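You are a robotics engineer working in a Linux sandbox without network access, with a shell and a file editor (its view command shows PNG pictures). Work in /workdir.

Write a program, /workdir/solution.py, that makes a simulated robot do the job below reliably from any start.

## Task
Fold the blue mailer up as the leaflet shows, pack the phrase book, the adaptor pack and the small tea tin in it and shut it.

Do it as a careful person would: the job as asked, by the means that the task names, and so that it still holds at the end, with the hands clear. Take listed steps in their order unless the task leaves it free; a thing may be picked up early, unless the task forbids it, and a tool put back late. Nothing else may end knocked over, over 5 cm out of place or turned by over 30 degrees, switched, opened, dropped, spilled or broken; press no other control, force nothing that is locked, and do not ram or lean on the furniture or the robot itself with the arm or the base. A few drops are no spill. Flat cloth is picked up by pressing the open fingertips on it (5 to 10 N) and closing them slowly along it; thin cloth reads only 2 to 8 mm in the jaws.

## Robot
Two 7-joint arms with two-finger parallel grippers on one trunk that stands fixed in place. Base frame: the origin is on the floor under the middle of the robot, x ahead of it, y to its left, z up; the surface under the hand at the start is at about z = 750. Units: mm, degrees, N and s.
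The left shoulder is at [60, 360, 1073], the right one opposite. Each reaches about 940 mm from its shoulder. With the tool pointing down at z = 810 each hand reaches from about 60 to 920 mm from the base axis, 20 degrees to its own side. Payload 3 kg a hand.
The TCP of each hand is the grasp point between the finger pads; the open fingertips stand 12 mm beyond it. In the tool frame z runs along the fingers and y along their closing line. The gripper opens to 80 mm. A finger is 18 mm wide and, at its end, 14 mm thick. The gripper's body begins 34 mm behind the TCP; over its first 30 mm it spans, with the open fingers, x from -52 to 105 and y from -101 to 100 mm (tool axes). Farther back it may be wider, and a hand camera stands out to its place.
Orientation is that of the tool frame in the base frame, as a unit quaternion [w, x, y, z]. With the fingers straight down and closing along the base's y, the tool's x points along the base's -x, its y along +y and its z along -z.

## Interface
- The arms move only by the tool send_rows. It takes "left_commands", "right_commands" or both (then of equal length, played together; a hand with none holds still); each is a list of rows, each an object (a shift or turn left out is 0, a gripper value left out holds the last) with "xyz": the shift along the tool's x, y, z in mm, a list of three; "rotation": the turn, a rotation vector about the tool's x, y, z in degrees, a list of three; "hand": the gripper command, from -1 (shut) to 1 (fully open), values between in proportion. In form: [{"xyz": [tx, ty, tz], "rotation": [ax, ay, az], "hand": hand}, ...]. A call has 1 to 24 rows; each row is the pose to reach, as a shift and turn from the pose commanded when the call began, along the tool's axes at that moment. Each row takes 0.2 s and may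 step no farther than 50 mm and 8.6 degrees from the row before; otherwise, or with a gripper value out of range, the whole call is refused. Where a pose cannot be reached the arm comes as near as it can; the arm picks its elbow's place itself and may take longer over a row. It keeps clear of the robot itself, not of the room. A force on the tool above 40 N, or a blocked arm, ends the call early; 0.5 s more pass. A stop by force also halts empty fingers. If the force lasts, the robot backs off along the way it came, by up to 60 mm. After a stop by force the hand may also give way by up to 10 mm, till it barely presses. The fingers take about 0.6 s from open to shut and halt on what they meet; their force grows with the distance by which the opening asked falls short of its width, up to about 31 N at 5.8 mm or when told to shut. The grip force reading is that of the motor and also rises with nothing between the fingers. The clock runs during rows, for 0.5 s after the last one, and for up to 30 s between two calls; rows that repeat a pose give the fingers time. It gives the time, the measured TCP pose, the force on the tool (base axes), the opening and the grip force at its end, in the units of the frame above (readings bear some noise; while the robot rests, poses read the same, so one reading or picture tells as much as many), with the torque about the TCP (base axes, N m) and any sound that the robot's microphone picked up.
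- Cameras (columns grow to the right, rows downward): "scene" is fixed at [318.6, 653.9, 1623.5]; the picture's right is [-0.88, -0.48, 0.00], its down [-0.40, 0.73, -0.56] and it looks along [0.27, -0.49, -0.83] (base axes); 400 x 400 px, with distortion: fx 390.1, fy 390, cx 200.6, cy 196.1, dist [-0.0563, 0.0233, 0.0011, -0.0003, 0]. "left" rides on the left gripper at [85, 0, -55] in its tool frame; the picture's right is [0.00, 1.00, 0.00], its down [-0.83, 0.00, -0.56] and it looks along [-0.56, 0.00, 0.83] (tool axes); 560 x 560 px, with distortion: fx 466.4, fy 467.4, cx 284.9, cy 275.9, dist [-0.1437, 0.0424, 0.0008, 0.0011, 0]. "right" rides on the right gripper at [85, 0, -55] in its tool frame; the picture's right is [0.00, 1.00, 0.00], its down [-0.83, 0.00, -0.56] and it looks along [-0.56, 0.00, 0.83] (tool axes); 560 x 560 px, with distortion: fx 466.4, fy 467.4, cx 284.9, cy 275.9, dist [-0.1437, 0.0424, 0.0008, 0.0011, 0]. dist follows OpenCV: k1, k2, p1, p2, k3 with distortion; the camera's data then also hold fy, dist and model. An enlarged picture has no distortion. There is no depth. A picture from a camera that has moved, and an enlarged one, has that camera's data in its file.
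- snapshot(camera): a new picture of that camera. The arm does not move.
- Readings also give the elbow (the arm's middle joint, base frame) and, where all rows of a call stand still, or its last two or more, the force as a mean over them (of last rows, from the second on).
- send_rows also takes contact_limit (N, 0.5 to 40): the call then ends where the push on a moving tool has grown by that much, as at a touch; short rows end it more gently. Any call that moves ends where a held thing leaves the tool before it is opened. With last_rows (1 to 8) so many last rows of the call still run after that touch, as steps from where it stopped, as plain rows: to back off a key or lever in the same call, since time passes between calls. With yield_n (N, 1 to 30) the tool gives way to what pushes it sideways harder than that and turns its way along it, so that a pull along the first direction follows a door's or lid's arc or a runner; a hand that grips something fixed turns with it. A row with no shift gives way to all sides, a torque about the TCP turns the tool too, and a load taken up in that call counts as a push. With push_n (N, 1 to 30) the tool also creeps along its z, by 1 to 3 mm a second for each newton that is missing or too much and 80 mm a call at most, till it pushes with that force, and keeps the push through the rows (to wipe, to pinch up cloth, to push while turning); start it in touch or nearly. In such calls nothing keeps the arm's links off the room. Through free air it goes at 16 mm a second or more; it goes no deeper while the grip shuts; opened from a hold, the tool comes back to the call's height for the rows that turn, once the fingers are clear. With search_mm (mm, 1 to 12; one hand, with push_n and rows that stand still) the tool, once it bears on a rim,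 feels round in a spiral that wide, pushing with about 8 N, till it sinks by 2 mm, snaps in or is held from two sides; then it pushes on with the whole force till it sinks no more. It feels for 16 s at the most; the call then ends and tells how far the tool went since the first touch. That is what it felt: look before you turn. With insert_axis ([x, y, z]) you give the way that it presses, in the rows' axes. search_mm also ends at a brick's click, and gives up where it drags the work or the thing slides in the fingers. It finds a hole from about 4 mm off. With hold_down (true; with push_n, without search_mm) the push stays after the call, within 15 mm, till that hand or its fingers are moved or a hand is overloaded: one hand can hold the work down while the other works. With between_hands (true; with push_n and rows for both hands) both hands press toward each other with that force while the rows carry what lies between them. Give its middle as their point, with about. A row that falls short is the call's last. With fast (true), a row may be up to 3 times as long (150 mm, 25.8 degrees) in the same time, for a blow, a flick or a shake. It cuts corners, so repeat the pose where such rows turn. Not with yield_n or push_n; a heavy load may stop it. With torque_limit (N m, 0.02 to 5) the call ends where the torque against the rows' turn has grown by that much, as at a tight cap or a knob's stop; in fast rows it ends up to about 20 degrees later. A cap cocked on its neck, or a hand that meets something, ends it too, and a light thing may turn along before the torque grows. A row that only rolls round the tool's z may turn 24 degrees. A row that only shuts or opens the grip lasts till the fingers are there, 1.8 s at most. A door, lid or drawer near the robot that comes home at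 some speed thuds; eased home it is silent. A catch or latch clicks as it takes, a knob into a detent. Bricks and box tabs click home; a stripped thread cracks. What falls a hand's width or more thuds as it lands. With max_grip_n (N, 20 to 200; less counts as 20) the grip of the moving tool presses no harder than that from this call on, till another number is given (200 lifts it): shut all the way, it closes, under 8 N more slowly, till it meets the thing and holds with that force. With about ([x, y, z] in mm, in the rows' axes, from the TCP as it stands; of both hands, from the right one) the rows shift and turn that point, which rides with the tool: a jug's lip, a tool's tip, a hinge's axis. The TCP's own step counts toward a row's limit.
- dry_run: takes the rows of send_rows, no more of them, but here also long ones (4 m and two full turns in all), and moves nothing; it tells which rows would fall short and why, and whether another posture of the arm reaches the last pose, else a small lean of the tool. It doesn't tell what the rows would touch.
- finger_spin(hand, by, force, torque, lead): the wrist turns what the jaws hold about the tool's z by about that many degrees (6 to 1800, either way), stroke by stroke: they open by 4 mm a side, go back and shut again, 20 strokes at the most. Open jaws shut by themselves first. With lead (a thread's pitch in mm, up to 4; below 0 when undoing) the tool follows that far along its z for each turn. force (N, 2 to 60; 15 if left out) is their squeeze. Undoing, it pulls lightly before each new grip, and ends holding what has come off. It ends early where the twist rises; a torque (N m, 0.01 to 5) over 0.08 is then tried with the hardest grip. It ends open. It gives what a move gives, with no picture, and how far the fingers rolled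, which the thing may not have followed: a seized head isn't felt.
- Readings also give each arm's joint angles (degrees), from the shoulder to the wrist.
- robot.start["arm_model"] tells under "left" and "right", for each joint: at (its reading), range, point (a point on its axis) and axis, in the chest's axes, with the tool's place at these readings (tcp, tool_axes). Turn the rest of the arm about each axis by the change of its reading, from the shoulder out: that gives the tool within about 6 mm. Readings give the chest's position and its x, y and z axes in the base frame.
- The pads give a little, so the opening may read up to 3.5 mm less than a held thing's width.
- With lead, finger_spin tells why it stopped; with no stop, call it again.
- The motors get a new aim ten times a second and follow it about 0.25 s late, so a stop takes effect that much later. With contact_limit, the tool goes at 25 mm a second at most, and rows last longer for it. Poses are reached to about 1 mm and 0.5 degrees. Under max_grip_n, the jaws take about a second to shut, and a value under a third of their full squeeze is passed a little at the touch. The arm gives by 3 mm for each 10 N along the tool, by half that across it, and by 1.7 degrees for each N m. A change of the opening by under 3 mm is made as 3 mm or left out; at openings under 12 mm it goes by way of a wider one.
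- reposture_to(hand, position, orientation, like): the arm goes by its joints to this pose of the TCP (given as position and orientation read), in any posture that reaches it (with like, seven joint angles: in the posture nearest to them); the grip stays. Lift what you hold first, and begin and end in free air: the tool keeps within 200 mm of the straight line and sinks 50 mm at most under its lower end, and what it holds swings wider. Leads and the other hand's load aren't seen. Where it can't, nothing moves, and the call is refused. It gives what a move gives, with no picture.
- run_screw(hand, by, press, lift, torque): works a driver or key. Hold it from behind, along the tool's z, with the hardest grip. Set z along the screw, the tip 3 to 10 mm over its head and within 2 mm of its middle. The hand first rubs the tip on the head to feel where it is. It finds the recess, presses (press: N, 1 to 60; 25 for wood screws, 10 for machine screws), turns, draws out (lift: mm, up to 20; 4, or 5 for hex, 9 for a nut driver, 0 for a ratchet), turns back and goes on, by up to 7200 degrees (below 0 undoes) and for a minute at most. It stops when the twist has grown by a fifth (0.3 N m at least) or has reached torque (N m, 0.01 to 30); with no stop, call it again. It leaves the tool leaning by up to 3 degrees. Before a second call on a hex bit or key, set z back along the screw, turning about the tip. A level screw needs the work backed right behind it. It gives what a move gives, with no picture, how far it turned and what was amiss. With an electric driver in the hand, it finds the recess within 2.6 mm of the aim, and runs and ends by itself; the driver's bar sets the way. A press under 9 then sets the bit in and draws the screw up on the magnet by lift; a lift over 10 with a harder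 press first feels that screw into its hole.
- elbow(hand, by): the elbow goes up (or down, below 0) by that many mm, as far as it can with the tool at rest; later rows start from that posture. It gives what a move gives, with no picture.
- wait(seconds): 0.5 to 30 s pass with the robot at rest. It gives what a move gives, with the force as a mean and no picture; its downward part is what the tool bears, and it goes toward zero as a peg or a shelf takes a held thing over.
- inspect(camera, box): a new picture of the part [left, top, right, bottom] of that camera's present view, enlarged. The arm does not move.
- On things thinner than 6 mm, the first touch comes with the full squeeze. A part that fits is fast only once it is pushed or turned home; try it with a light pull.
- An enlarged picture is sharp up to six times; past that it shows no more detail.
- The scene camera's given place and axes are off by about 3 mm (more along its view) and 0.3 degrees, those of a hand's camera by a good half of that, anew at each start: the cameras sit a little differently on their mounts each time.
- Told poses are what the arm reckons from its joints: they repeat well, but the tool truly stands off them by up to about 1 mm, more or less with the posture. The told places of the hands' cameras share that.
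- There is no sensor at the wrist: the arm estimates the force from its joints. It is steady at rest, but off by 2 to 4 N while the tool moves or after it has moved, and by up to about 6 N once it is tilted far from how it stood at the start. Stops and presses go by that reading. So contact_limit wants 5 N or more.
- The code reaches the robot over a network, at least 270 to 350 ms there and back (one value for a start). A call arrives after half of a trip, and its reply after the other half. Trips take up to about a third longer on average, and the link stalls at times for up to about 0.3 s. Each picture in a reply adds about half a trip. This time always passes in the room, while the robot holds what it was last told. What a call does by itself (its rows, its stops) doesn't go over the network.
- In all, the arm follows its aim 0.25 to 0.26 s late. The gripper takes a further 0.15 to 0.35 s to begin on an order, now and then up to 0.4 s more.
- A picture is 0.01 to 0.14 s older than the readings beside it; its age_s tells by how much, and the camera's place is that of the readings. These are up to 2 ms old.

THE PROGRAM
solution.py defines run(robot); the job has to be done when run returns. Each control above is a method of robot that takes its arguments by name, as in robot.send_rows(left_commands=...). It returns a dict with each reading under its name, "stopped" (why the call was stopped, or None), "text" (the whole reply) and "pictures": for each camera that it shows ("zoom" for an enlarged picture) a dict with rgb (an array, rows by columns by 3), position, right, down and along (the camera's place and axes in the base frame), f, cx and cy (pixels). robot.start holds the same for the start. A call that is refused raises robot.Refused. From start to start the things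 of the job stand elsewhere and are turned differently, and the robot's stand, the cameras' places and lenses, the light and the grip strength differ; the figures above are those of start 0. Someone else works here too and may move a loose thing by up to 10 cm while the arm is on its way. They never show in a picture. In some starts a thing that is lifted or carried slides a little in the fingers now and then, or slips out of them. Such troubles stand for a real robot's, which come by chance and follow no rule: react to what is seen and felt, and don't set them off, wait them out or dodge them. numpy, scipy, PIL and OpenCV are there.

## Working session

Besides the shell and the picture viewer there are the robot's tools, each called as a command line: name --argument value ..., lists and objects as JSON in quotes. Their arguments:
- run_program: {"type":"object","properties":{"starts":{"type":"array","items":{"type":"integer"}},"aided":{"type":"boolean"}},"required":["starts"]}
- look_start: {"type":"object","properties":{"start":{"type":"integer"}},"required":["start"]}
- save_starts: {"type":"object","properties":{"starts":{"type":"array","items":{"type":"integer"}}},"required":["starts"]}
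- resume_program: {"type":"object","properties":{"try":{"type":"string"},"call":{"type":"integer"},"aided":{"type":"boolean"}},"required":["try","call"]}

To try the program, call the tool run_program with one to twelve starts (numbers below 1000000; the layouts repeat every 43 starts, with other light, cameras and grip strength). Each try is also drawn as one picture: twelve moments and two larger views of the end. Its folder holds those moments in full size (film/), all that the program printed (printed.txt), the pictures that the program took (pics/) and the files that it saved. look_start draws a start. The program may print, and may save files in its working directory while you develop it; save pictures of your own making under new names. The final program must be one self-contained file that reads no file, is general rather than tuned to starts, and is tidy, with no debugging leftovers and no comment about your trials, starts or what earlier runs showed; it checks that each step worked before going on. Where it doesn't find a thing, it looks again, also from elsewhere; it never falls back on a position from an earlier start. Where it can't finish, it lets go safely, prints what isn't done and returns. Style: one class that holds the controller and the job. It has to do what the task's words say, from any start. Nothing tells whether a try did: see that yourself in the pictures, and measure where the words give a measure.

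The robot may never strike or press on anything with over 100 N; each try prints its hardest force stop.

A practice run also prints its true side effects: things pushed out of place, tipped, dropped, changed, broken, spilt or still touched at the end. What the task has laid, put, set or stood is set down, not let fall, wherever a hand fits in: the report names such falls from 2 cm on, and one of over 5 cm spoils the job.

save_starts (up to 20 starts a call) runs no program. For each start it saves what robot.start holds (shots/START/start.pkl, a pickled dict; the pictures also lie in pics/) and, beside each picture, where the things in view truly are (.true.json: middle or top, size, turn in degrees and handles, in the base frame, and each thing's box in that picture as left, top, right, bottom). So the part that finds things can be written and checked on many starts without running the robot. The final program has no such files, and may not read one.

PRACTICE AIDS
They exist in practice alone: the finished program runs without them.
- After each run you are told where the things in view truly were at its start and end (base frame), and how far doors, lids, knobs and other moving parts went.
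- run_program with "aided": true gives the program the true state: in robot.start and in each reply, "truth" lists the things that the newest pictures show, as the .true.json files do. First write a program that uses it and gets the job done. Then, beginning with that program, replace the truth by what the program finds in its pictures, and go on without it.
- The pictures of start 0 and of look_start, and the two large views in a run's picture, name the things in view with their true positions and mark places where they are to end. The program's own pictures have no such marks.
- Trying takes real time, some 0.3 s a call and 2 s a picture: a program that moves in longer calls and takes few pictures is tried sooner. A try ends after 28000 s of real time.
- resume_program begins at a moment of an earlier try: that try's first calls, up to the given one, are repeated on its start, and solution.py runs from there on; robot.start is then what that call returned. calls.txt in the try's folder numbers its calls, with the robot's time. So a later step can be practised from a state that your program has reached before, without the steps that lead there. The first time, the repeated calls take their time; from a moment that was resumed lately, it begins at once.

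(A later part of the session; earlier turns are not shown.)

```bash
cd /workdir; cat src/a_head.py src/b_motion.py
```

```text
"""Fold the blue mailer, pack the three gifts in it and shut it.

The mailer is kept as a model of hinged panels that is fitted to the hand cameras' pictures
before and after every step. Its frame has the origin on the table under the middle of the floor,
x along the length and y toward the lid. Units are mm, degrees and N.
"""
from collections import namedtuple

import cv2
import numpy as np
from scipy.spatial.transform import Rotation

TABLE = 750.0
CARD = 2.9
HALF = CARD / 2
FINGER = 14.5
SIDES = {'left': -1, 'right': 1}
OTHER = {'left': 'right', 'right': 'left'}
X, Y, Z = np.eye(3)
TIP = (0, 0, 12)
TCP = (0, 0, 0)
CAMERA_PLACE = np.array([85.0, 0.0, -55.0])
CAMERA_TILT = 34
PIXELS, FOCAL, COARSE = 600, 450.0, 4
LID_HINGE = np.array([0.0, 56.5, 60.4])
LID_LENGTH = 109.5
WORK_Y = 210

Pose = namedtuple('Pose', 'p R width', defaults=[None])
Panel = namedtuple('Panel', 'parent hinge axis outline')
View = namedtuple('View', 'hand origin axes rgb blue known evidence')


def vec(*values):
    return np.array(values, float)


def sin(angle):
    return np.sin(np.radians(angle))


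def cos(angle):
    return np.cos(np.radians(angle))


def polar(angle):
    return vec(cos(angle), sin(angle))


def rising(angle):
    """Direction in the mailer's y-z plane, from +y upward."""
    return vec(0, cos(angle), sin(angle))


def rotation(turn):
    """Matrix of a rotation vector."""
    return cv2.Rodrigues(np.radians(turn))[0]


def turn_of(R):
    return Rotation.from_matrix(R).as_rotvec(degrees=True)


def aim(camera, lean=0, side=0):
    """Fingers down, the camera toward an azimuth; the hand leans that way, then sideways."""
    return rotation(Z * camera) @ rotation(Y * lean) @ rotation(X * side) @ np.diag([1.0, -1, -1])


def tool_axes(z, x):
    return np.column_stack([x, np.cross(z, x), z])


def sweep(first, last, count):
    """Evenly spaced values after the first, up to the last."""
    return np.linspace(first, last, count + 1)[1:]


def make_panels():
    """The flat blank: every panel with its parent, its crease and its outline."""
    def mirrored(half):
        return half + [(-x, y) for x, y in reversed(half)]

    panels = {
        'floor': Panel(None, None, None, mirrored([(93, -56.5), (93, 56.5)])),
        'front': Panel('floor', -56.5 * Y, -X, mirrored([(91, -114), (91, -56.5)])),
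        'back': Panel('floor', 56.5 * Y, X, mirrored([(91, 56.5), (91, 115.5)])),
        'lid': Panel('back', 115.5 * Y, X, mirrored([(83, 115.5), (83, 225)])),
        'tuck': Panel('lid', 225 * Y, X, mirrored(
            [(77.5, 225), (77.5, 256), (75, 266), (70.5, 272), (64, 276), (56, 277.8)])),
    }
    ear = [(90, 59.5), (138.5, 59.5), (142.5, 63.5), (142.5, 97), (118, 110.7), (90, 112.7)]
    flaps = {
        'front ear': ('front', [(x, -y) for x, y in ear]),
        'back ear': ('back', ear),
        'wall': ('floor', [(93, -58), (152, -58), (152, 58), (93, 58)]),
        'top': ('{} wall', [(152, -53.5), (159, -53.5), (159, 53.5), (152, 53.5)]),
        'inner': ('{} top', [(159, -53.5), (215, -50.5), (215, 50.5), (159, 53.5)]),
        'wing': ('lid', [(82, 118), (100, 124.3), (110, 133.5), (131.5, 163.5), (131.5, 201), (82, 219.5)]),
    }
    for side, s in SIDES.items():
        for name, (parent, outline) in flaps.items():
            panels[f'{side} {name}'] = Panel(parent.format(side), s * outline[0][0] * X, -s * Y,
                                             [(s * x, y) for x, y in outline])
    return panels


def panel_edges(name):
    """Start, end and outward normal of each edge of a panel."""
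    corners = np.array(PANELS[name].outline, float)
    for a, b in zip(corners, np.roll(corners, -1, axis=0)):
        out = vec(b[1] - a[1], a[0] - b[0]) / np.linalg.norm(b - a)
        yield a, b, out * np.sign(out @ (a - corners.mean(axis=0)))


def make_rim():
    """Points along all edges: their panel, place, outward normal and whether the edge is cut."""
    points = []
    for index, name in enumerate(PANELS):
        creases = [p for key, p in PANELS.items() if p.parent and name in (key, p.parent)]
        for a, b, out in panel_edges(name):
            cut = not any(all(abs(np.cross(vec(*end, 0) - p.hinge, p.axis)[2]) < 1.5 for end in (a, b))
                          for p in creases)
            count = int(np.linalg.norm(b - a) / 4)
            points += [(index, vec(*(a + (b - a) * (i + 0.5) / count), HALF), vec(*out, 0), cut)
                       for i in range(count)]
    return [np.array(column) for column in zip(*points)]


PANELS = make_panels()
JOINTS = list(PANELS)[1:]
CORNERS = [np.array([(x, y, HALF) for x, y in panel.outline]) for panel in PANELS.values()]
BOUNDS = [np.array([(*out, -out @ a) for a, _, out in panel_edges(name)]) for name in PANELS]
RIM_PANEL, RIM_POINT, RIM_OUT, RIM_CUT = make_rim()
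MOUNT = {hand: [f'{hand} camera {i}' for i in range(6)] for hand in SIDES}


class MailerJob:
    """The controller of both arms and the job that they do."""

    def __init__(self, robot):
        self.robot = robot
        self.reading = robot.start
        self.target = {hand: self.measured(hand) for hand in SIDES}
        self.state = dict.fromkeys(['x', 'y', 'yaw', *JOINTS, *MOUNT['left'], *MOUNT['right']], 0.0)
        self.unsure = set()
        self.mount_doubt = 2.0
        self.holding = dict.fromkeys(SIDES)
        self.locked = set()
        self.heard = ''
        self.work_x = None
        self.troubled = False

    # ------------------------------------------------------------------ moving

    def measured(self, hand):
        w, x, y, z = self.reading[f'{hand}_orientation']
        return Pose(vec(*self.reading[f'{hand}_position']),
                    Rotation.from_quat([x, y, z, w]).as_matrix(), self.reading[f'{hand}_width'])

    def settle(self, hand):
        """Count the next rows from where the hand really is."""
        self.target[hand] = self.measured(hand)

    def place(self):
        """The mailer's origin and axes in the base frame."""
        return vec(self.state['x'], self.state['y'], TABLE), rotation(Z * self.state['yaw'])

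    def at(self, point, R, tip=TIP, width=None):
        """The pose that puts a point of the tool on a point of the mailer's frame."""
        origin, heading = self.place()
        return Pose(origin + heading @ (vec(*point) - R @ vec(*tip)), heading @ R, width)

    def shifted(self, pose, *shift):
        return pose._replace(p=pose.p + self.place()[1] @ vec(*shift))

    @staticmethod
    def drawn_back(pose, distance):
        return pose._replace(p=pose.p - distance * pose.R[:, 2])

    @staticmethod
    def path(start, goal, step):
        """Poses of the rows from start to goal, which close in slowly on the table."""
        turn = turn_of(start.R.T @ goal.R)
        width = start.width if goal.width is None else goal.width

        def between(f):
            return Pose(start.p + (goal.p - start.p) * f, start.R @ rotation(turn * f),
                        start.width + (width - start.width) * f)

        def height(f):
            p, R, w = between(f)
            return p[2] + 12 * R[2, 2] - 7 * abs(R[2, 0]) - (w / 2 + FINGER) * abs(R[2, 1]) - TABLE

        count = np.ceil(max(1, np.linalg.norm(goal.p - start.p) / step, np.linalg.norm(turn) / 8))
        poses, done = [], 0.0
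        while done < 1 - 1e-9:
            ahead, now = min(1.0, done + 1 / count), height(done)
            while height(ahead) < 12 and now - height(ahead) > max(3, 0.6 * (now - 3)):
                ahead = done + (ahead - done) * 0.7
            poses.append(between(ahead))
            done = ahead
        return [pose if goal.width is not None else pose._replace(width=None) for pose in poses]

    def plan(self, ways, step):
        """For each row, the pose of every hand that moves; the hands pass their waypoints together."""
        last, rows = dict(self.target), []
        for i in range(max(map(len, ways.values()))):
            goals = {hand: way[min(i, len(way) - 1)] for hand, way in ways.items()}
            legs = {hand: self.path(last[hand], goal, step) for hand, goal in goals.items()}
            rows += [{hand: leg[min(k, len(leg) - 1)] for hand, leg in legs.items()}
                     for k in range(max(map(len, legs.values())))]
            for hand, goal in goals.items():
                last[hand] = goal if goal.width is not None else goal._replace(width=last[hand].width)
        return rows

    def row(self, hand, pose):
        p, R, _ = self.target[hand]
        row = {'xyz': (R.T @ (pose.p - p)).tolist(), 'rotation': turn_of(R.T @ pose.R).tolist()}
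        if pose.width is not None:
            row['hand'] = float(np.clip(pose.width / 40 - 1, -1, 1))
        return row

    def move_both(self, ways, step=40, **limits):
        """Play the waypoints of one hand or both; raise RuntimeError where a hand is stopped."""
        rows, restarts = self.plan(ways, step), 0
        while rows:
            batch, rows = rows[:24], rows[24:]
            self.reading = self.robot.send_rows(
                **{f'{hand}_commands': [self.row(hand, poses[hand]) for poses in batch] for hand in ways},
                **limits)
            stopped, text = self.reading['stopped'], self.reading['text']
            self.heard += ''.join(line for line in text.splitlines() if 'heard' in line)
            if stopped and 'held thing left' in stopped and restarts < 4:
                restarts += 1
                rest = batch[int(stopped.split('row ')[1].split()[0]) - 1:] + rows
                for hand in ways:
                    self.settle(hand)
                rows = self.plan({hand: [poses[hand] for poses in rest] for hand in ways}, step)
            elif stopped or 'short by' in text:
                for hand in SIDES:
                    self.settle(hand)
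                raise RuntimeError(stopped or 'a pose is out of reach')
            else:
                for hand in ways:
                    widths = [poses[hand].width for poses in batch if poses[hand].width is not None]
                    width = widths[-1] if widths else self.target[hand].width
                    self.target[hand] = batch[-1][hand]._replace(width=width)

    def move(self, hand, *way, width=None, **options):
        """Move one hand; a width given here is asked from the first row on."""
        if width is not None:
            self.target[hand] = self.target[hand]._replace(width=width)
            way = [pose._replace(width=width) for pose in way]
        self.move_both({hand: way}, **options)

    def hover(self, hand, *way, **options):
        """Move through free air, ready for exact work from there."""
        self.move(hand, *way, **options)
        width = self.target[hand].width
        self.target[hand] = self.measured(hand)._replace(width=width)

    def unwind(self, hand):
        """Where the rows have twisted the arm, bring it back to its plain posture with the elbow on top."""
        if max(map(abs, self.reading[f'{hand}_joint angles'][2:5:2])) > 70:
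            self.reading = self.robot.reposture_to(
                hand=hand, position=self.reading[f'{hand}_position'],
                orientation=self.reading[f'{hand}_orientation'], like=[20, 0, 0, 130, 0, 60, 0])
        if abs(sin(self.reading[f'{hand}_joint angles'][1:3]).prod()) > 0.12:
            self.reading = self.robot.elbow(hand=hand, by=300)
        self.settle(hand)

    def grip(self, hand, width, force=200):
        self.move(hand, self.target[hand], width=width, max_grip_n=force)
        return self.reading[f'{hand}_width']

    def pinch(self, hand, what):
        """Shut the jaws on one layer of card."""
        if not 1.2 < self.grip(hand, 0) < 5:
            raise RuntimeError(f'the {hand} hand missed the {what}')

    def wait(self, seconds):
        self.reading = self.robot.wait(seconds=seconds)
```

```bash
cd /workdir; cat src/c_vision.py src/d_look.py
```

```text
    # ------------------------------------------------------------------ seeing the mailer

    @staticmethod
    def frames(state):
        """Axes and origins that carry each panel from the flat blank into the base frame."""
        placed = {'floor': (rotation(Z * state['yaw']), vec(state['x'], state['y'], TABLE))}
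        for name in JOINTS:
            panel = PANELS[name]
            R, t = placed[panel.parent]
            if state[name]:
                hinge, bend = panel.hinge + HALF * Z, rotation(panel.axis * state[name])
                R, t = R @ bend, R @ (hinge - bend @ hinge) + t
            placed[name] = R, t
        return [np.array(column) for column in zip(*placed.values())]

    @staticmethod
    def camera(view, state):
        """Place and axes of a view, with what is known of the camera's seat on its mount."""
        error = vec(*(state[key] for key in MOUNT[view.hand]))
        return view.origin + view.axes @ error[:3], view.axes @ rotation(error[3:])

    def project(self, view, state, points):
        origin, axes = self.camera(view, state)
        local = (points - origin) @ axes
        return FOCAL * local[..., :2] / np.maximum(local[..., 2:], 1) + (PIXELS - 1) / 2

    @staticmethod
    def rays(axes, pixels):
        flat = (pixels - (PIXELS - 1) / 2) / FOCAL
        rays = np.concatenate([flat, np.ones_like(flat[..., :1])], axis=-1) @ axes.T
        return rays / np.linalg.norm(rays, axis=-1, keepdims=True)

    @staticmethod
    def sample(image, pixels):
        pixels = pixels.astype(np.float32)
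        return cv2.remap(image, pixels[..., 0], pixels[..., 1], cv2.INTER_LINEAR)

    def robot_shapes(self, viewer):
        """Capsules round the parts of the robot that a hand's camera may see."""
        for hand in SIDES:
            p, R, width = self.measured(hand)
            parts = [((0, s * (width / 2 + 7), 5), (0, s * (width / 2 + 14), -34), 16) for s in (-1, 1)]
            if hand != viewer:
                parts += [((0, -78, -58), (0, 78, -58), 34), ((0, -75, -90), (0, 75, -90), 36),
                          ((-35, 0, -62), (92, 0, -62), 28), ((0, 0, -110), (0, 0, -230), 62)]
                yield p - 220 * R[:, 2], vec(*self.reading[f'{hand}_elbow']), 110
            for a, b, radius in parts:
                yield p + R @ vec(*a), p + R @ vec(*b), radius

    def picture(self, hand):
        """A picture without distortion, scaled so that the table is white."""
        shot = self.robot.snapshot(camera=hand)['pictures'][hand]
        lens = np.array([[shot['f'], 0, shot['cx']], [0, shot['fy'], shot['cy']], [0, 0, 1]])
        pinhole = np.array([[FOCAL, 0, (PIXELS - 1) / 2], [0, FOCAL, (PIXELS - 1) / 2], [0, 0, 1]])
        maps = cv2.initUndistortRectifyMap(lens, vec(*shot['dist']), None, pinhole, (PIXELS, PIXELS),
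                                           cv2.CV_32FC1)
        rgb = cv2.remap(np.float32(shot['rgb']), *maps, cv2.INTER_LINEAR)
        known = cv2.remap(np.ones(shot['rgb'].shape[:2], np.float32), *maps, cv2.INTER_LINEAR) > 0.99

        origin = vec(*shot['position'])
        axes = np.column_stack([shot['right'], shot['down'], shot['along']])
        small = PIXELS // COARSE
        rays = self.rays(axes, np.dstack(np.mgrid[:small, :small][::-1]) * COARSE + (COARSE - 1) / 2)
        hidden = np.zeros((small, small), bool)
        for a, b, radius in self.robot_shapes(hand):
            for centre in np.linspace(a, b, int(np.linalg.norm(b - a) / radius * 3) + 2) - origin:
                along = np.maximum(rays @ centre, 0)
                hidden |= centre @ centre - along ** 2 < radius ** 2
        known &= ~hidden.repeat(COARSE, axis=0).repeat(COARSE, axis=1)

        red = rgb[..., 0][known]
        rgb /= np.median(rgb[known][red >= np.percentile(red, 70)], axis=0)
        smooth = cv2.GaussianBlur(rgb, (0, 0), 0.6)
        tint = (smooth[..., 2] - smooth[..., 0]) / (smooth[..., 2] + smooth[..., 0] + 0.12)
        blue = np.clip((tint - 0.08) / 0.22, 0, 1)
        vote = np.where(known, np.maximum(2 * blue - 1, -np.clip(smooth[..., 0] / 0.3, 0, 1)), 0)
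        evidence = cv2.resize(np.float32(vote), (small, small), interpolation=cv2.INTER_AREA)
        return View(hand, origin, axes, rgb, blue, np.float32(known), evidence)

    def silhouette(self, view, state, frames):
        corners = np.concatenate([c @ R.T + t for c, R, t in zip(CORNERS, *frames)])
        pixels = (self.project(view, state, corners) - (COARSE - 1) / 2) / COARSE
        pixels = np.int32(np.round(np.clip(pixels, -500, 500) * 16))
        mask, first = np.zeros(view.evidence.shape, np.uint8), 0
        for panel in CORNERS:
            cv2.fillConvexPoly(mask, pixels[first:first + len(panel)], 1, shift=4)
            first += len(panel)
        return mask

    def overlap(self, views, state):
        frames = self.frames(state)
        return sum(float(view.evidence[self.silhouette(view, state, frames) > 0].sum()) for view in views)

    def search(self, views, start, spread):
        """The state within the spread whose silhouette covers the most blue and the least else."""
        def merit(state):
            strayed = sum(((state[key] - start[key]) / width) ** 2 for key, width in spread.items())
            return self.overlap(views, state) - 25 * strayed

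        moves = [{key: width} for key, width in spread.items()]
        moves += [{key: width / 2, PANELS[key].parent: -width / 4} for key, width in spread.items()
                  if key in JOINTS and PANELS[key].parent in spread and width > 10]
        best = start
        for scale, count in ((1, 17), (0.5, 9), (0.25, 7), (0.12, 7)):
            for move in moves:
                best = max(({**best, **{key: best[key] + f * by for key, by in move.items()}}
                            for f in np.linspace(-scale, scale, count)), key=merit)
        return best

    @staticmethod
    def depth(frames, origin, rays):
        """How far each ray goes before it meets a panel."""
        nearest = np.full(len(rays), np.inf)
        for bounds, R, t in zip(BOUNDS, *frames):
            start, along = (origin - t) @ R, rays @ R
            reach = (HALF - start[2]) / np.where(abs(along[:, 2]) < 1e-6, 1e-6, along[:, 2])
            flat = start[:2] + along[:, :2] * reach[:, None]
            hit = (reach > 0) & (flat @ bounds[:, :2].T + bounds[:, 2] < 0).all(axis=1)
            nearest = np.where(hit, np.minimum(nearest, reach), nearest)
        return nearest

    def match_edges(self, view, state, reach):
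        """Pair the rim points that should show as the end of the blue with such ends in the picture."""
        frames = self.frames(state)
        origin, axes = self.camera(view, state)
        R, t = frames[0][RIM_PANEL], frames[1][RIM_PANEL]
        normal, out = R[:, :, 2], np.einsum('nij,nj->ni', R, RIM_OUT)
        sight = np.einsum('nij,nj->ni', R, RIM_POINT) + t - origin
        distance = np.linalg.norm(sight, axis=1)
        facing = -(sight * normal).sum(axis=1) / distance
        local = RIM_POINT + np.outer(np.sign(facing), HALF * Z)
        points = np.einsum('nij,nj->ni', R, local) + t

        pixel = self.project(view, state, points)
        along = self.project(view, state, points + np.cross(normal, out)) - pixel
        across = along[:, ::-1] * (1, -1) / (np.linalg.norm(along, axis=1, keepdims=True) + 1e-9)
        outward = ((self.project(view, state, points + out) - pixel) * across).sum(axis=1)
        across *= np.sign(outward)[:, None]
        cut_face = self.project(view, state, points - normal * np.sign(facing)[:, None] * CARD) - pixel
        shows_cut = RIM_CUT & ((cut_face * across).sum(axis=1) > 1.8)
        alone = np.isinf(self.depth(frames, origin, self.rays(axes, pixel + 5 * across)))
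        in_sight = self.depth(frames, origin, self.rays(axes, pixel)) > distance - 8

        offsets = np.arange(-reach - 1.5, reach + 1.6, 0.5)
        lines = pixel[:, None] + across[:, None] * offsets[:, None]
        usable = (in_sight & (alone | shows_cut) & (abs(outward) > 0.15)
                  & (self.sample(view.known, lines).min(axis=1) > 0.9))
        blue = self.sample(view.blue, lines)
        drop, offsets = blue[:, :-6] - blue[:, 6:], offsets[3:-3]
        peak = offsets[np.argmax(drop * np.exp(-0.5 * (offsets / reach) ** 2), axis=1)]
        weight = np.clip(drop, 0, 1) ** 2 * (abs(offsets - peak[:, None]) <= 2.5)
        offset = weight @ offsets / (weight.sum(axis=1) + 1e-9)
        found = usable & (weight.max(axis=1) > 0.2)
        return dict(panel=RIM_PANEL[found], local=local[found], across=across[found],
                    goal=(pixel + across * offset[:, None])[found], usable=usable,
                    close=found & (abs(offset) < 1.8), alone=alone)

    def refine(self, views, start, prior, sigma):
        """Fit the model's edges to the pictures; also tell what share of its outline was found."""
        def misses(state):
            R, t = self.frames(state)
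            return np.concatenate([
                ((self.project(view, state, np.einsum('nij,nj->ni', R[m['panel']], m['local'])
                               + t[m['panel']]) - m['goal']) * m['across']).sum(axis=1)
                for view, m in zip(views, matches)])

        state, stiffness = dict(start), 1 / vec(*sigma.values()) ** 2
        for reach in (9, 7, 5, 4, 3, 3):
            matches = [self.match_edges(view, state, reach) for view in views]
            miss = misses(state)
            slope = np.column_stack([(misses({**state, key: state[key] + 0.05}) - miss) / 0.05
                                     for key in sigma])
            strayed, change = vec(*(state[key] - prior[key] for key in sigma)), np.zeros(len(sigma))
            for _ in range(4):
                weighted = slope.T / (1 + ((miss + slope @ change) / (0.3 * reach)) ** 2) / 4
                change = -np.linalg.solve(weighted @ slope + np.diag(stiffness),
                                          weighted @ miss + stiffness * strayed)
            state.update({key: state[key] + by for key, by in zip(sigma, change)})
        found = sum((m['close'] & m['alone']).sum() for m in matches)
        return state, found / max(sum((m['usable'] & m['alone']).sum() for m in matches), 60)

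    def fit(self, views, start, shift=8, unsure=()):
        """The state that explains the pictures best, near a guess, and the share of outline found."""
        spread = {'x': shift, 'y': shift, 'yaw': shift / 3, **{key: 90 for key in JOINTS if key in unsure}}
        sigma = {'x': 10, 'y': 10, 'yaw': 5, **{key: 25 if key in unsure else 3 for key in JOINTS
                                                if key in unsure or start[key]}}
        for view in views:
            sigma.update(zip(MOUNT[view.hand], self.mount_doubt * vec(1, 1, 1, 0.1, 0.1, 0.1)))
        rough = self.search(views, start, spread)
        prior = {**start, 'x': rough['x'], 'y': rough['y'], 'yaw': rough['yaw']}
        return max((self.refine(views, guess, prior, sigma) for guess in (start, rough)),
                   key=lambda result: result[1])

    def refit(self, views):
        """Fit the mailer where the largest blue patch lies, turned any way."""
        view = max(views, key=lambda v: (v.evidence > 0).sum())
        count, _, stats, centres = cv2.connectedComponentsWithStats(np.uint8(view.evidence > 0))
        if count < 2:
            return self.state, 0
        origin, axes = self.camera(view, self.state)
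        ray = self.rays(axes, centres[1 + np.argmax(stats[1:, cv2.CC_STAT_AREA])] * COARSE)
        x, y, _ = origin + ray * (TABLE - origin[2]) / min(ray[2], -0.2)
        guesses = [self.search(views, {**self.state, 'x': x, 'y': y, 'yaw': self.state['yaw'] + turn},
                               {'x': 160, 'y': 160, 'yaw': 30}) for turn in range(-180, 180, 30)]
        guesses.sort(key=lambda state: -self.overlap(views, state))
        return max((self.fit(views, guess, 20, self.unsure) for guess in guesses[:2]),
                   key=lambda result: result[1])

    def expect(self, angles):
        """Note how the creases should now stand; the next look checks them."""
        self.state.update(angles)
        self.unsure |= set(angles)

    def adopt(self, state):
        self.state.update({key: state[key] for key in ['x', 'y', *JOINTS]},
                          yaw=(state['yaw'] + 225) % 360 - 225)
        self.unsure = set()

    @staticmethod
    def viewpoint(target, camera, lean=0, distance=390):
        """The pose from which a hand's camera looks at a point of the base frame."""
        R = aim(camera, lean)
        sight = R @ vec(-sin(CAMERA_TILT), 0, cos(CAMERA_TILT))
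        return Pose(target - distance * sight - R @ CAMERA_PLACE, R, 80)

    def overhead(self, hand, x, y, distance=460):
        self.move(hand, self.viewpoint(vec(x, y, TABLE), 180, -CAMERA_TILT, distance))
        self.unwind(hand)
        return self.picture(hand)

    def park(self, hand):
        """Take a hand aside, out of the other one's way."""
        self.let_go(hand)
        self.move(hand, Pose(vec(430, WORK_Y - 400 * SIDES[hand], TABLE + 270), aim(-90 * SIDES[hand]), 80))
        self.unwind(hand)

    def look(self, *hands, focus=(0, 20, 0)):
        """Bring the model up to date from the hands' own sides; search anew where it doesn't fit."""
        for distance in (410, 440, 470):
            target = self.at(focus, np.eye(3), TCP).p
            self.move_both({hand: [self.viewpoint(target, -90 * SIDES[hand], 10, distance)] for hand in hands})
            for hand in hands:
                self.unwind(hand)
            views = [self.picture(hand) for hand in hands]
            fits = [self.fit(views, self.state, unsure=self.unsure)]
            if fits[0][1] < 0.75:
                fits += [self.refit(views), self.fit(views, fits[0][0], 20, self.loose_joints())]
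            state, share = max(fits, key=lambda result: result[1])
            moved = np.hypot(state['x'] - self.state['x'], state['y'] - self.state['y'])
            if share > 0.55:
                self.adopt(state)
                if moved < 50:
                    return
        raise RuntimeError('the mailer does not show as expected')

    def loose_joints(self):
        fixed = {f'{side} {part}' for side in self.locked for part in ('wall', 'inner', 'front ear', 'back ear')}
        return {key for key in JOINTS if (self.state[key] or key in self.unsure)
                and key not in fixed and not key.endswith('top')}

    def find_blank(self):
        """Look down on the table till the flat blank is found; give that picture."""
        spots = [(self.state['x'], self.state['y'])] if self.state['x'] else []
        for spot in spots + [(500, 130), (500, 350), (520, -60), (680, 130)]:
            view = self.overhead('left', *spot)
            state, share = self.refit([view])
            if share > 0.7:
                self.adopt(state)
                return view
        raise RuntimeError('no flat blue mailer is in sight')

    def top_view(self, view, image, centre, half, z, scale=1.0):
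        """An image of the view laid on a level plane; rows run along the base's x, columns along y."""
        steps = np.arange(-half * scale, half * scale + 1) / scale
        x, y = np.meshgrid(centre[0] + steps, centre[1] + steps, indexing='ij')
        return self.sample(image, self.project(view, self.state, np.dstack([x, y, np.full_like(x, z)])))

    def choose_work_place(self):
        """Find the table's edge and the first obstacle behind the blank; the work goes between them."""
        middle, half = np.clip(self.state['x'], 450, 620), 320
        view = self.overhead('left', middle, WORK_Y, 480)
        blank = self.silhouette(view, self.state, self.frames(self.state))
        blank = cv2.dilate(blank, np.ones((7, 7), np.uint8)).repeat(COARSE, axis=0).repeat(COARSE, axis=1)
        light, known, blank = (self.top_view(view, np.float32(image), (middle, WORK_Y), half, TABLE)
                               for image in (np.log(view.rgb[..., 1] + 0.05), view.known, blank))
        light = cv2.GaussianBlur(light, (0, 0), 1.2)
        known = cv2.erode(known, np.ones((13, 13), np.uint8)) > 0.9
        step = abs(np.roll(light, 3, axis=0) - np.roll(light, -3, axis=0))
        blocked = (~known | (step > 0.12) & (blank < 0.1))[:, half - 110:half + 110]
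        near = middle - np.percentile(np.argmax(blocked[half::-1], axis=0), 50)
        far = middle + np.percentile(np.argmax(blocked[half:], axis=0), 25)
        self.work_x = max(near + 110, min(465, far - 290))

    def calibrate(self):
        """Find how the hand cameras sit on their mounts, from two views each of the flat blank."""
        views = []
        for hand in SIDES:
            self.park(OTHER[hand])
            target = self.at((0, 60 - 30 * SIDES[hand], 0), np.eye(3), TCP).p
            for camera, lean in ((180, -15), (-90 * SIDES[hand], 10)):
                self.hover(hand, self.viewpoint(target, camera, lean, 380))
                views.append(self.picture(hand))
        state, share = self.fit(views, self.state)
        if share < 0.85:
            raise RuntimeError('the views of the blank disagree')
        self.state.update(state)
        self.mount_doubt = 0.4
```

```bash
cd /workdir; cat src/e_hold.py src/f_fold.py
```

```text
    # ------------------------------------------------------------------ holding the mailer

    def let_go(self, hand, anyhow=False):
        """End a hold: take the load off, open the jaws and back out along the fingers."""
        if self.holding[hand] or anyhow:
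            self.holding[hand] = None
            pose = self.measured(hand)
            if pose.p[2] < TABLE + 230:
                self.move(hand, pose._replace(width=None), step=3)
                if self.reading[f'{hand}_grasp_force'] > 3:
                    self.grip(hand, min(pose.width + 22, 80))
                self.hover(hand, self.drawn_back(pose._replace(width=None), 75), step=20)

    def on_floor(self, x, y, height, camera, lean):
        """One fingertip at a height over the flat card; the other one stays clear of it."""
        R = aim(camera, lean, 10)
        corner = min(((5, s * (15 + FINGER), 8) for s in (1, -1)), key=lambda point: (R @ point)[2])
        return self.at((x, y, CARD + 4 + height), R, corner, 30)

    def drag(self):
        """Slide the flat blank toward the work place: aside under one fingertip, then round under two."""
        start = dict(self.state)
        shift = vec(self.work_x - start['x'], WORK_Y - start['y'])
        distance = np.linalg.norm(shift)
        if distance > 70:
            turn, spots = 0, {'left': vec(0, 60)}
        else:
            turn = np.clip(-start['yaw'], -70, 70)
            across = polar(90 - start['yaw'] - turn / 2)
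            spots = {hand: vec(0, 10) - 115 * s * across for hand, s in SIDES.items()}

        def poses(*heights):
            return {hand: [self.on_floor(*spot, height, -90 * SIDES[hand] - self.state['yaw'], 15)
                           for height in heights] for hand, spot in spots.items()}

        for hand, way in poses(100, 12).items():
            self.hover(hand, *way)
        self.move_both(poses(3, -1, -4), step=3)
        ways = {hand: [] for hand in spots}
        for f in sweep(0, 1, int(max(distance / 15, abs(turn) / 5)) + 2):
            self.state.update(x=start['x'] + shift[0] * f, y=start['y'] + shift[1] * f,
                              yaw=start['yaw'] + turn * f)
            for hand, way in poses(-4).items():
                ways[hand] += way
        self.move_both({hand: ways[hand] + way for hand, way in poses(-4, 30, 100).items()})
        self.park('right')
        self.find_blank()

    def pin(self, hand, x, y, lean, force, focus=(0, 20, 0)):
        """Hold the floor down with one fingertip, and see with the other hand that it is the floor."""
        if self.holding[hand] == ('floor', x, y):
            return

        def pose(height):
            return self.on_floor(x, y, height, -90 * SIDES[hand], lean)

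        if self.holding[hand]:
            self.move(hand, self.drawn_back(self.measured(hand), 12))
        else:
            self.move(hand, pose(110))
        self.holding[hand] = 'floor', x, y
        self.hover(hand, pose(12), step=25)
        unloaded = self.reading[f'{hand}_wrist_force'][2]
        self.move(hand, pose(3), pose(-1), pose(-3), pose(-5), step=6)
        give = self.measured(hand).p[2] - self.target[hand].p[2]
        stiffness = np.clip((self.reading[f'{hand}_wrist_force'][2] - unloaded) / max(give, 0.1), 1.8, 3.5)
        self.move(hand, pose(give - 5 - force / stiffness), step=3)
        self.look(OTHER[hand], focus=focus)
        if np.linalg.norm((pose(0).p - self.measured(hand).p)[:2]) > 15:
            raise RuntimeError('the mailer is not where the finger holds it')

    def on_front_wall(self, x, angle, lean, reach=48):
        R = rotation(X * (90 - angle)) @ aim(0 if x > 0 else 180, lean)
        return self.at(vec(x, -56.5, HALF) + reach * rising(180 - angle), R, TCP)

    def clamp(self, hand, x, lean):
        """Pinch the front wall, stand it upright and bear down on it."""
        if self.holding[hand] == ('front', x):
            return
        self.let_go(hand)
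        angle = self.state['front']
        self.move(hand, self.on_front_wall(x, angle, lean, 130), width=30)
        self.reading = self.robot.elbow(hand=hand, by=300)
        self.hover(hand, self.on_front_wall(x, angle, lean, 80))
        self.holding[hand] = 'front', x
        self.move(hand, self.on_front_wall(x, angle, lean), step=12)
        self.pinch(hand, 'front wall')
        self.state['front'] = max(angle, 88)
        upright = self.on_front_wall(x, self.state['front'], lean)
        self.move(hand, upright, self.shifted(upright, 0, 0, -4), step=2)

    def hold_back_wall(self):
        """Pinch the flat right ear of the back wall, stand the wall upright and bear down."""
        if self.holding['right'] == 'back':
            return
        self.let_go('right')
        angle = self.state['back']
        tilt = min(90 - angle, 15)

        def pose(angle, tilt, shift=(0, 0, 0), width=None):
            return self.at(vec(128, 56.5, HALF) + 30 * rising(angle) + shift,
                           rotation(-X * tilt) @ aim(0, 25), TCP, width)

        self.hover('right', pose(angle, 0, (60, -60, 110), 50), pose(angle, 0, (45, -12, 20)))
        self.holding['right'] = 'back'
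        self.move('right', pose(angle, 0, (0, -12, 0)), pose(angle, tilt, width=20), step=15)
        self.pinch('right', 'back ear')
        self.move('right', pose((angle + 90) / 2, tilt / 2, (0, 0, -1)), pose(90, 0, (0, 0, -2)),
                  pose(90, 0, (0, 0, -6)), step=2.5)
        self.expect({'back': 90, 'front': 84})

    def turn_round(self):
        """Turn the mailer by its front wall till its sides face the hands."""
        self.park('left')
        self.clamp('right', 45, 16)
        start, way = dict(self.state), []
        goal = {'x': self.work_x, 'y': WORK_Y, 'yaw': -90}
        for f in (1 - cos(sweep(0, 180, 24))) / 2:
            self.state.update({key: start[key] + (goal[key] - start[key]) * f for key in goal})
            way.append(self.shifted(self.on_front_wall(45, self.state['front'], 16), 0, 0, -0.5))
        self.move('right', way[0], step=2)
        self.move('right', *way[1:])
        self.let_go('right')
        self.expect({'front': 85, 'back': 80})
        self.look('left', 'right')

    # ------------------------------------------------------------------ walls

    def point(self, panel, x, y):
        """Where a point of the flat blank is now, in the mailer's frame."""
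        R, t = (part[list(PANELS).index(panel)] for part in self.frames({**self.state, 'x': 0, 'y': 0, 'yaw': 0}))
        return R @ vec(x, y, HALF) + t - TABLE * Z

    def lift_edge(self, hand, root, out, R, face, width, arc):
        """Lift a flat flap by the friction of a finger's outer face, pressed against its edge.

        The arc lists the face's reach from the root and its height; it starts inside the edge.
        """
        def pose(reach, height):
            return self.at(root + out * reach + Z * height, R, face, width)

        def height():
            p, axes, _ = self.measured(hand)
            return (p + axes @ vec(*face))[2] - TABLE

        beside = arc[0][0] + 15
        self.hover(hand, pose(beside + 30, 110), pose(beside, 40), pose(beside, 8))
        self.move(hand, pose(beside, 2), pose(beside, -1.5), step=1.5)
        level = height() + 0.7
        asked = level
        for _ in range(3):
            self.move(hand, pose(beside - 3, asked))
            if abs(level - height()) < 0.35:
                break
            asked += level - height()
        self.move(hand, pose(arc[0][0], asked), step=3)
        self.move(hand, *(pose(reach, asked + rise) for reach, rise in arc[1:]))
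        self.wait(1)
        return pose

    def lift_front(self):
        self.pin('left', -25, 12, 22, 20)
        arc = [(51 * cos(a), 51 * sin(a) + min(a / 10, 1) * 1.5) for a in np.linspace(0, 60, 16)]
        pose = self.lift_edge('right', vec(-25, -56.5, 0), -Y, aim(180, 0, 1.5), (0, 32 + FINGER, 12), 64, arc)
        self.expect({'front': 26})
        self.move('right', pose(36, 56), pose(66, 66), pose(90, 120))
        self.look('right')

    def fold_front(self):
        """Push the lifted front wall over far enough that it springs back to nearly upright."""
        self.pin('left', -25, 12, 22, 20)
        R = aim(-90, 22)

        def pose(angle):
            contact = vec(45, -56.5, HALF) + (57 if angle < 68 else 43) * rising(180 - angle)
            contact += 1.5 * rising(270 - angle)
            pose = self.at(contact, R, (-8.5, 0, np.interp(angle, (68, 135), (9, 11))))
            room = (pose.p + pose.R @ vec(9, 0, 12))[2] - TABLE - 3
            return self.drawn_back(pose, -min(12, room)) if angle < 68 else pose

        first = min(self.state['front'] - 4, 60)
        self.hover('right', self.shifted(pose(first), 0, -40, 80), self.shifted(pose(first), 0, -15, 25), width=0)
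        self.expect({'front': 78})
        self.move('right', self.shifted(pose(first), 0, -10, 0), *map(pose, np.linspace(first, 137, 24)))
        self.wait(3)
        self.move('right', *map(pose, np.linspace(130, 70, 5)), self.at((45, -120, 100), R))
        self.look('right')

    def pin_for_back(self, y):
        if self.holding['left']:
            self.let_go('left')
            self.move('left', self.viewpoint(self.at((0, 140, 0), np.eye(3), TCP).p, 90))
        self.pin('right', 0, y, 10, 22, focus=(0, 140, 0))

    def lift_lid(self):
        """Lift the far edge of the tuck, so that the jaws can get round it."""
        self.pin_for_back(-5)
        arc = []
        for lid in np.linspace(0, 42, 20):
            back, tuck = min(lid * 0.5, 4), min(lid * 0.37, 9)
            edge = 59 * polar(back) + LID_LENGTH * polar(back + lid) + 53 * polar(back + lid + tuck)
            arc.append(edge * (1 - 5 / np.linalg.norm(edge)))
        pose = self.lift_edge('left', 56.5 * Y, Y, aim(180, 0, -1.5), (0, -FINGER, 12), 0, arc)
        self.expect({'lid': 19})
        self.move('left', *(pose(*arc[i]) for i in (16, 13, 11, 8)), pose(255, 70), pose(260, 130))
        self.look('left', focus=(0, 140, 0))

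    def pull_back_wall(self):
        """Pinch the tuck and pull lid and back wall up by it, kept taut."""
        self.pin_for_back(-5)
        edge = self.point('tuck', 0, 278)

        def pose(point, slope, width=None):
            return self.at(point, aim(180, 0, 90 - slope) @ rotation(Y * 15), TCP, width)

        def taut(angle, slope):
            return pose(vec(0, 56.5, HALF) + 168 * rising(angle) + 40 * rising(slope), slope)

        self.hover('left', pose(edge + 110 * rising(55), 48), pose(edge + 45 * rising(45), 48, 36))
        self.move('left', pose(edge + 4 * rising(135) - 14 * rising(45), 48), step=15)
        self.pinch('left', 'tuck')
        self.expect({'back': 37, 'lid': 19, 'tuck': -14})
        self.move('left', taut(14, 48), taut(30, 30), taut(45, 32), step=12)
        self.move('left', taut(55, 38), taut(65, 45), taut(75, 52), taut(87, 58), step=15)
        self.wait(2)
        self.move('left', taut(75, 52), taut(65, 48), taut(55, 45), step=20)
        self.grip('left', 24)
        self.move('left', self.drawn_back(self.target['left'], 70))
        self.look('left', focus=(0, 140, 0))

    def behind_wall(self, end, y, z):
        """Shut fingers, leaning outward, with their tip at a point outside the front or back wall."""
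        return self.at((0, end * y, z), aim(90 * end, 35), (-8.5, 0, 11), 0)

    def fold_back(self):
        """Reach under the lid and push the back wall over."""
        self.pin_for_back(-33)

        def pose(angle):
            contact = vec(56.5, HALF) + 59 * polar(angle) + HALF * polar(angle - 90) - 10 * polar(max(angle, 55))
            return self.behind_wall(1, *contact)

        first = min(self.state['back'], 70) - 2
        self.hover('left', self.behind_wall(1, 300, 150), self.behind_wall(1, 270, 35))
        self.expect({'back': 72, 'lid': -13, 'tuck': -14})
        self.move('left', self.behind_wall(1, 125, 26), pose(first), step=15)
        self.move('left', *map(pose, sweep(first, 138, 22)))
        self.wait(3)
        self.move('left', *map(pose, (125, 110, 95, 80)), self.behind_wall(1, 110, 45), step=20)
        self.move('left', self.behind_wall(1, 220, 45), self.behind_wall(1, 280, 170))
        self.let_go('right')
        self.look('left', 'right', focus=(0, 70, 0))

    def set_walls(self):
        """Squeeze front and back wall far over between the hands, so that both stay upright."""
        def pose(end, angle, shift=(0, 0)):
            return self.behind_wall(end, *(vec(56.5, HALF) + 46 * polar(angle) + HALF * polar(angle - 90) + shift))

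        def both(angles):
            return {'left': [pose(1, a) for a in angles], 'right': [pose(-1, a) for a in angles]}

        self.hover('right', pose(-1, 70, (30, 70)), pose(-1, 70, (15, 0)))
        self.hover('left', self.behind_wall(1, 280, 170), self.behind_wall(1, 220, 45), pose(1, 60, (30, 0)))
        self.expect({'front': 85, 'back': 83, 'lid': -14})
        self.move_both(both((68, 75, 82, 90, 98, 106, 114, 120, 125, 130, 134, 138, 140.5, 143, 145.5, 148)), step=12)
        self.wait(8)
        self.move_both(both((135, 120, 105, 95, 85, 70)))
        self.move_both({'left': [self.behind_wall(1, 220, 45), self.behind_wall(1, 280, 170)],
                        'right': [pose(-1, 70, (30, 10)), pose(-1, 70, (60, 100))]})
        self.look('left', 'right', focus=(0, 70, 0))

    # ------------------------------------------------------------------ ears and side walls

    def clamp_against(self, hand):
        """Let the other hand hold the box, on its own side, while this one works."""
        other = OTHER[hand]
        if self.holding[other] != ('front', 65 * SIDES[other]):
            self.let_go(other)
            self.let_go(hand)
            self.look('left', 'right')
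            self.clamp(other, 65 * SIDES[other], 25 if other == 'right' else 28)
            self.look(hand)

    def fold_ear(self, hand, wall):
        """Sweep an ear round, well past square, with one finger."""
        self.clamp_against(hand)
        s, back, slope = SIDES[hand], wall == 'back', self.state[wall]
        end = 1 if back else -1
        up, inward = vec(0, end * cos(slope), sin(slope)), vec(0, -end * sin(slope), cos(slope))

        def pose(angle, shift=(0, 0, 0)):
            along, push = s * X * cos(angle) + inward * sin(angle), inward * cos(angle) - s * X * sin(angle)
            if back:
                R = aim(-90 + s * np.interp(angle, (0, 100), (90, 0)), np.interp(angle, (0, 40, 100), (28, 22, 12)),
                        s * np.interp(angle, (0, 40, 90), (4, 0, -13)))
                width, reach = np.interp(angle, (0, 70), (60, 22)), np.interp(angle, (0, 60), (42, 38))
                finger, size = (0, -s * (width + FINGER) / 2, 8), (8, FINGER / 2, 4)
            else:
                R, width, reach, finger, size = aim(-90, 0, -s * 13), 0, 38, (0, 0, 8), (8, FINGER, 4)
            contact = vec(s * 90, end * 56.5, HALF) + 28 * up + reach * along + shift
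            return self.at(contact - push * (HALF + abs(R.T @ push) @ size), R, finger, width)

        if back:
            self.hover(hand, pose(-14, (s * 70, -30, 90)), pose(-14, (s * 45, 0, 20)))
        else:
            self.hover(hand, pose(-14, (0, 0, 90)), pose(-14, (0, 0, 50)))
        self.move(hand, pose(-14), step=15)
        self.expect({f'{hand} {wall} ear': 86})
        self.move(hand, *map(pose, sweep(-14, 141, 16)))
        self.wait(6)
        self.move(hand, *map(pose, sweep(141, 70, 5)), pose(70, (0, -10, 50)), pose(70, (s * 20, -20, 110)))
        self.look(hand)

    def lift_side(self, hand):
        """Curl the flat side up by its outer edge, so that a finger fits under it."""
        self.clamp_against(hand)
        s, arc = SIDES[hand], []
        for curl in [*np.linspace(0, 30, 9), *sweep(30, 70, 8)]:
            wall = min(curl * 0.4, 8)
            edge = 59 * polar(wall) + 7 * polar(wall + curl / 2) + 56 * polar(wall + curl)
            arc.append(edge * (1 - 4 / np.linalg.norm(edge)))
        pose = self.lift_edge(hand, s * 93 * X, s * X, aim(-90, 0, -s * 1.5), (0, s * FINGER, 12), 0, arc)
        self.state[f'{hand} top'] = 10
        self.expect({f'{hand} inner': 10})
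        self.move(hand, *(pose(*arc[i]) for i in (13, 10, 7)), pose(147, 45), pose(150, 110))
        self.look(hand)

    def roll_side(self, hand):
        """Raise the outer wall, roll the inner one over the ears and press its tabs into the slots."""
        if hand == 'left':
            self.hold_back_wall()
            self.look(hand)
        else:
            self.clamp_against(hand)
        s = SIDES[hand]

        def pose(point, tilt, tip, width):
            return self.at((s * point[0], -5, point[1]), aim(-90, 0, -s * tilt), (0, s * tip, 12), width)

        def under(wall, curl, width, reach=44):
            point = vec(93, HALF) + 59 * polar(wall) + 7 * polar(wall + curl / 2) + 56 * polar(wall + curl)
            point += HALF * polar(wall + curl - 90) - (56 - reach) * polar(max(wall + curl, 75))
            point[1] = max(point[1], 3 + (2 * FINGER + width) * sin(15))
            return pose(point, 15, width / 2 + FINGER, width)

        def astride(x, z, tilt, width):
            return pose((x, z), tilt, -width / 2, width)

        def upright(z):
            return self.at((s * 89.7, -5, z), aim(-90))

        wall = np.clip(self.state[f'{hand} wall'], 0, 39)
        curl = min(self.state[f'{hand} top'] + self.state[f'{hand} inner'], 45)
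        first = under(wall, curl, 0)
        self.hover(hand, self.shifted(first, s * 25, 0, 90), self.shifted(first, s * 14, 0, 15))
        self.move(hand, self.shifted(first, s * 14, 0, 0), first, step=10)
        self.state[f'{hand} top'] = 88
        self.expect({f'{hand} wall': 90, f'{hand} inner': 92})
        self.move(hand, *(under(a, np.interp(a, (wall, 40), (curl, 45)), 0) for a in sweep(wall, 50, 7)),
                  *(under(a, 45, 10 * i) for i, a in enumerate(sweep(50, 90, 6))))
        self.move(hand, under(90, 50, 56, 36), *(under(90, a, 62, 36) for a in (56, 64, 72, 80, 85)))
        self.move(hand, *(astride(x, 48, 15, width) for x, width in
                          ((122, 57), (117, 52), (112, 47), (107, 42), (102, 38), (99, 34))))
        self.move(hand, astride(96, 42, 15, 32), step=3)
        self.move(hand, astride(95, 30, 10, 30), astride(95, 21, 5, 26), astride(95, 21, 0, 18), upright(21), step=5)
        self.grip(hand, 0)
        self.grip(hand, 0, force=20)
        self.heard = ''
        self.move(hand, upright(9), step=1.5)
        self.move(hand, upright(20), step=3)
        self.grip(hand, 24)
        self.move(hand, upright(72))
        self.grip(hand, 0)
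        self.move(hand, upright(62), upright(53), step=2)
        self.move(hand, upright(120))
        self.look(hand)
        if 'click' in self.heard and self.state[f'{hand} wall'] > 80:
            self.locked.add(hand)
            self.state.update({f'{hand} {part}': 90 for part in ('wall', 'top', 'inner', 'front ear', 'back ear')})
```

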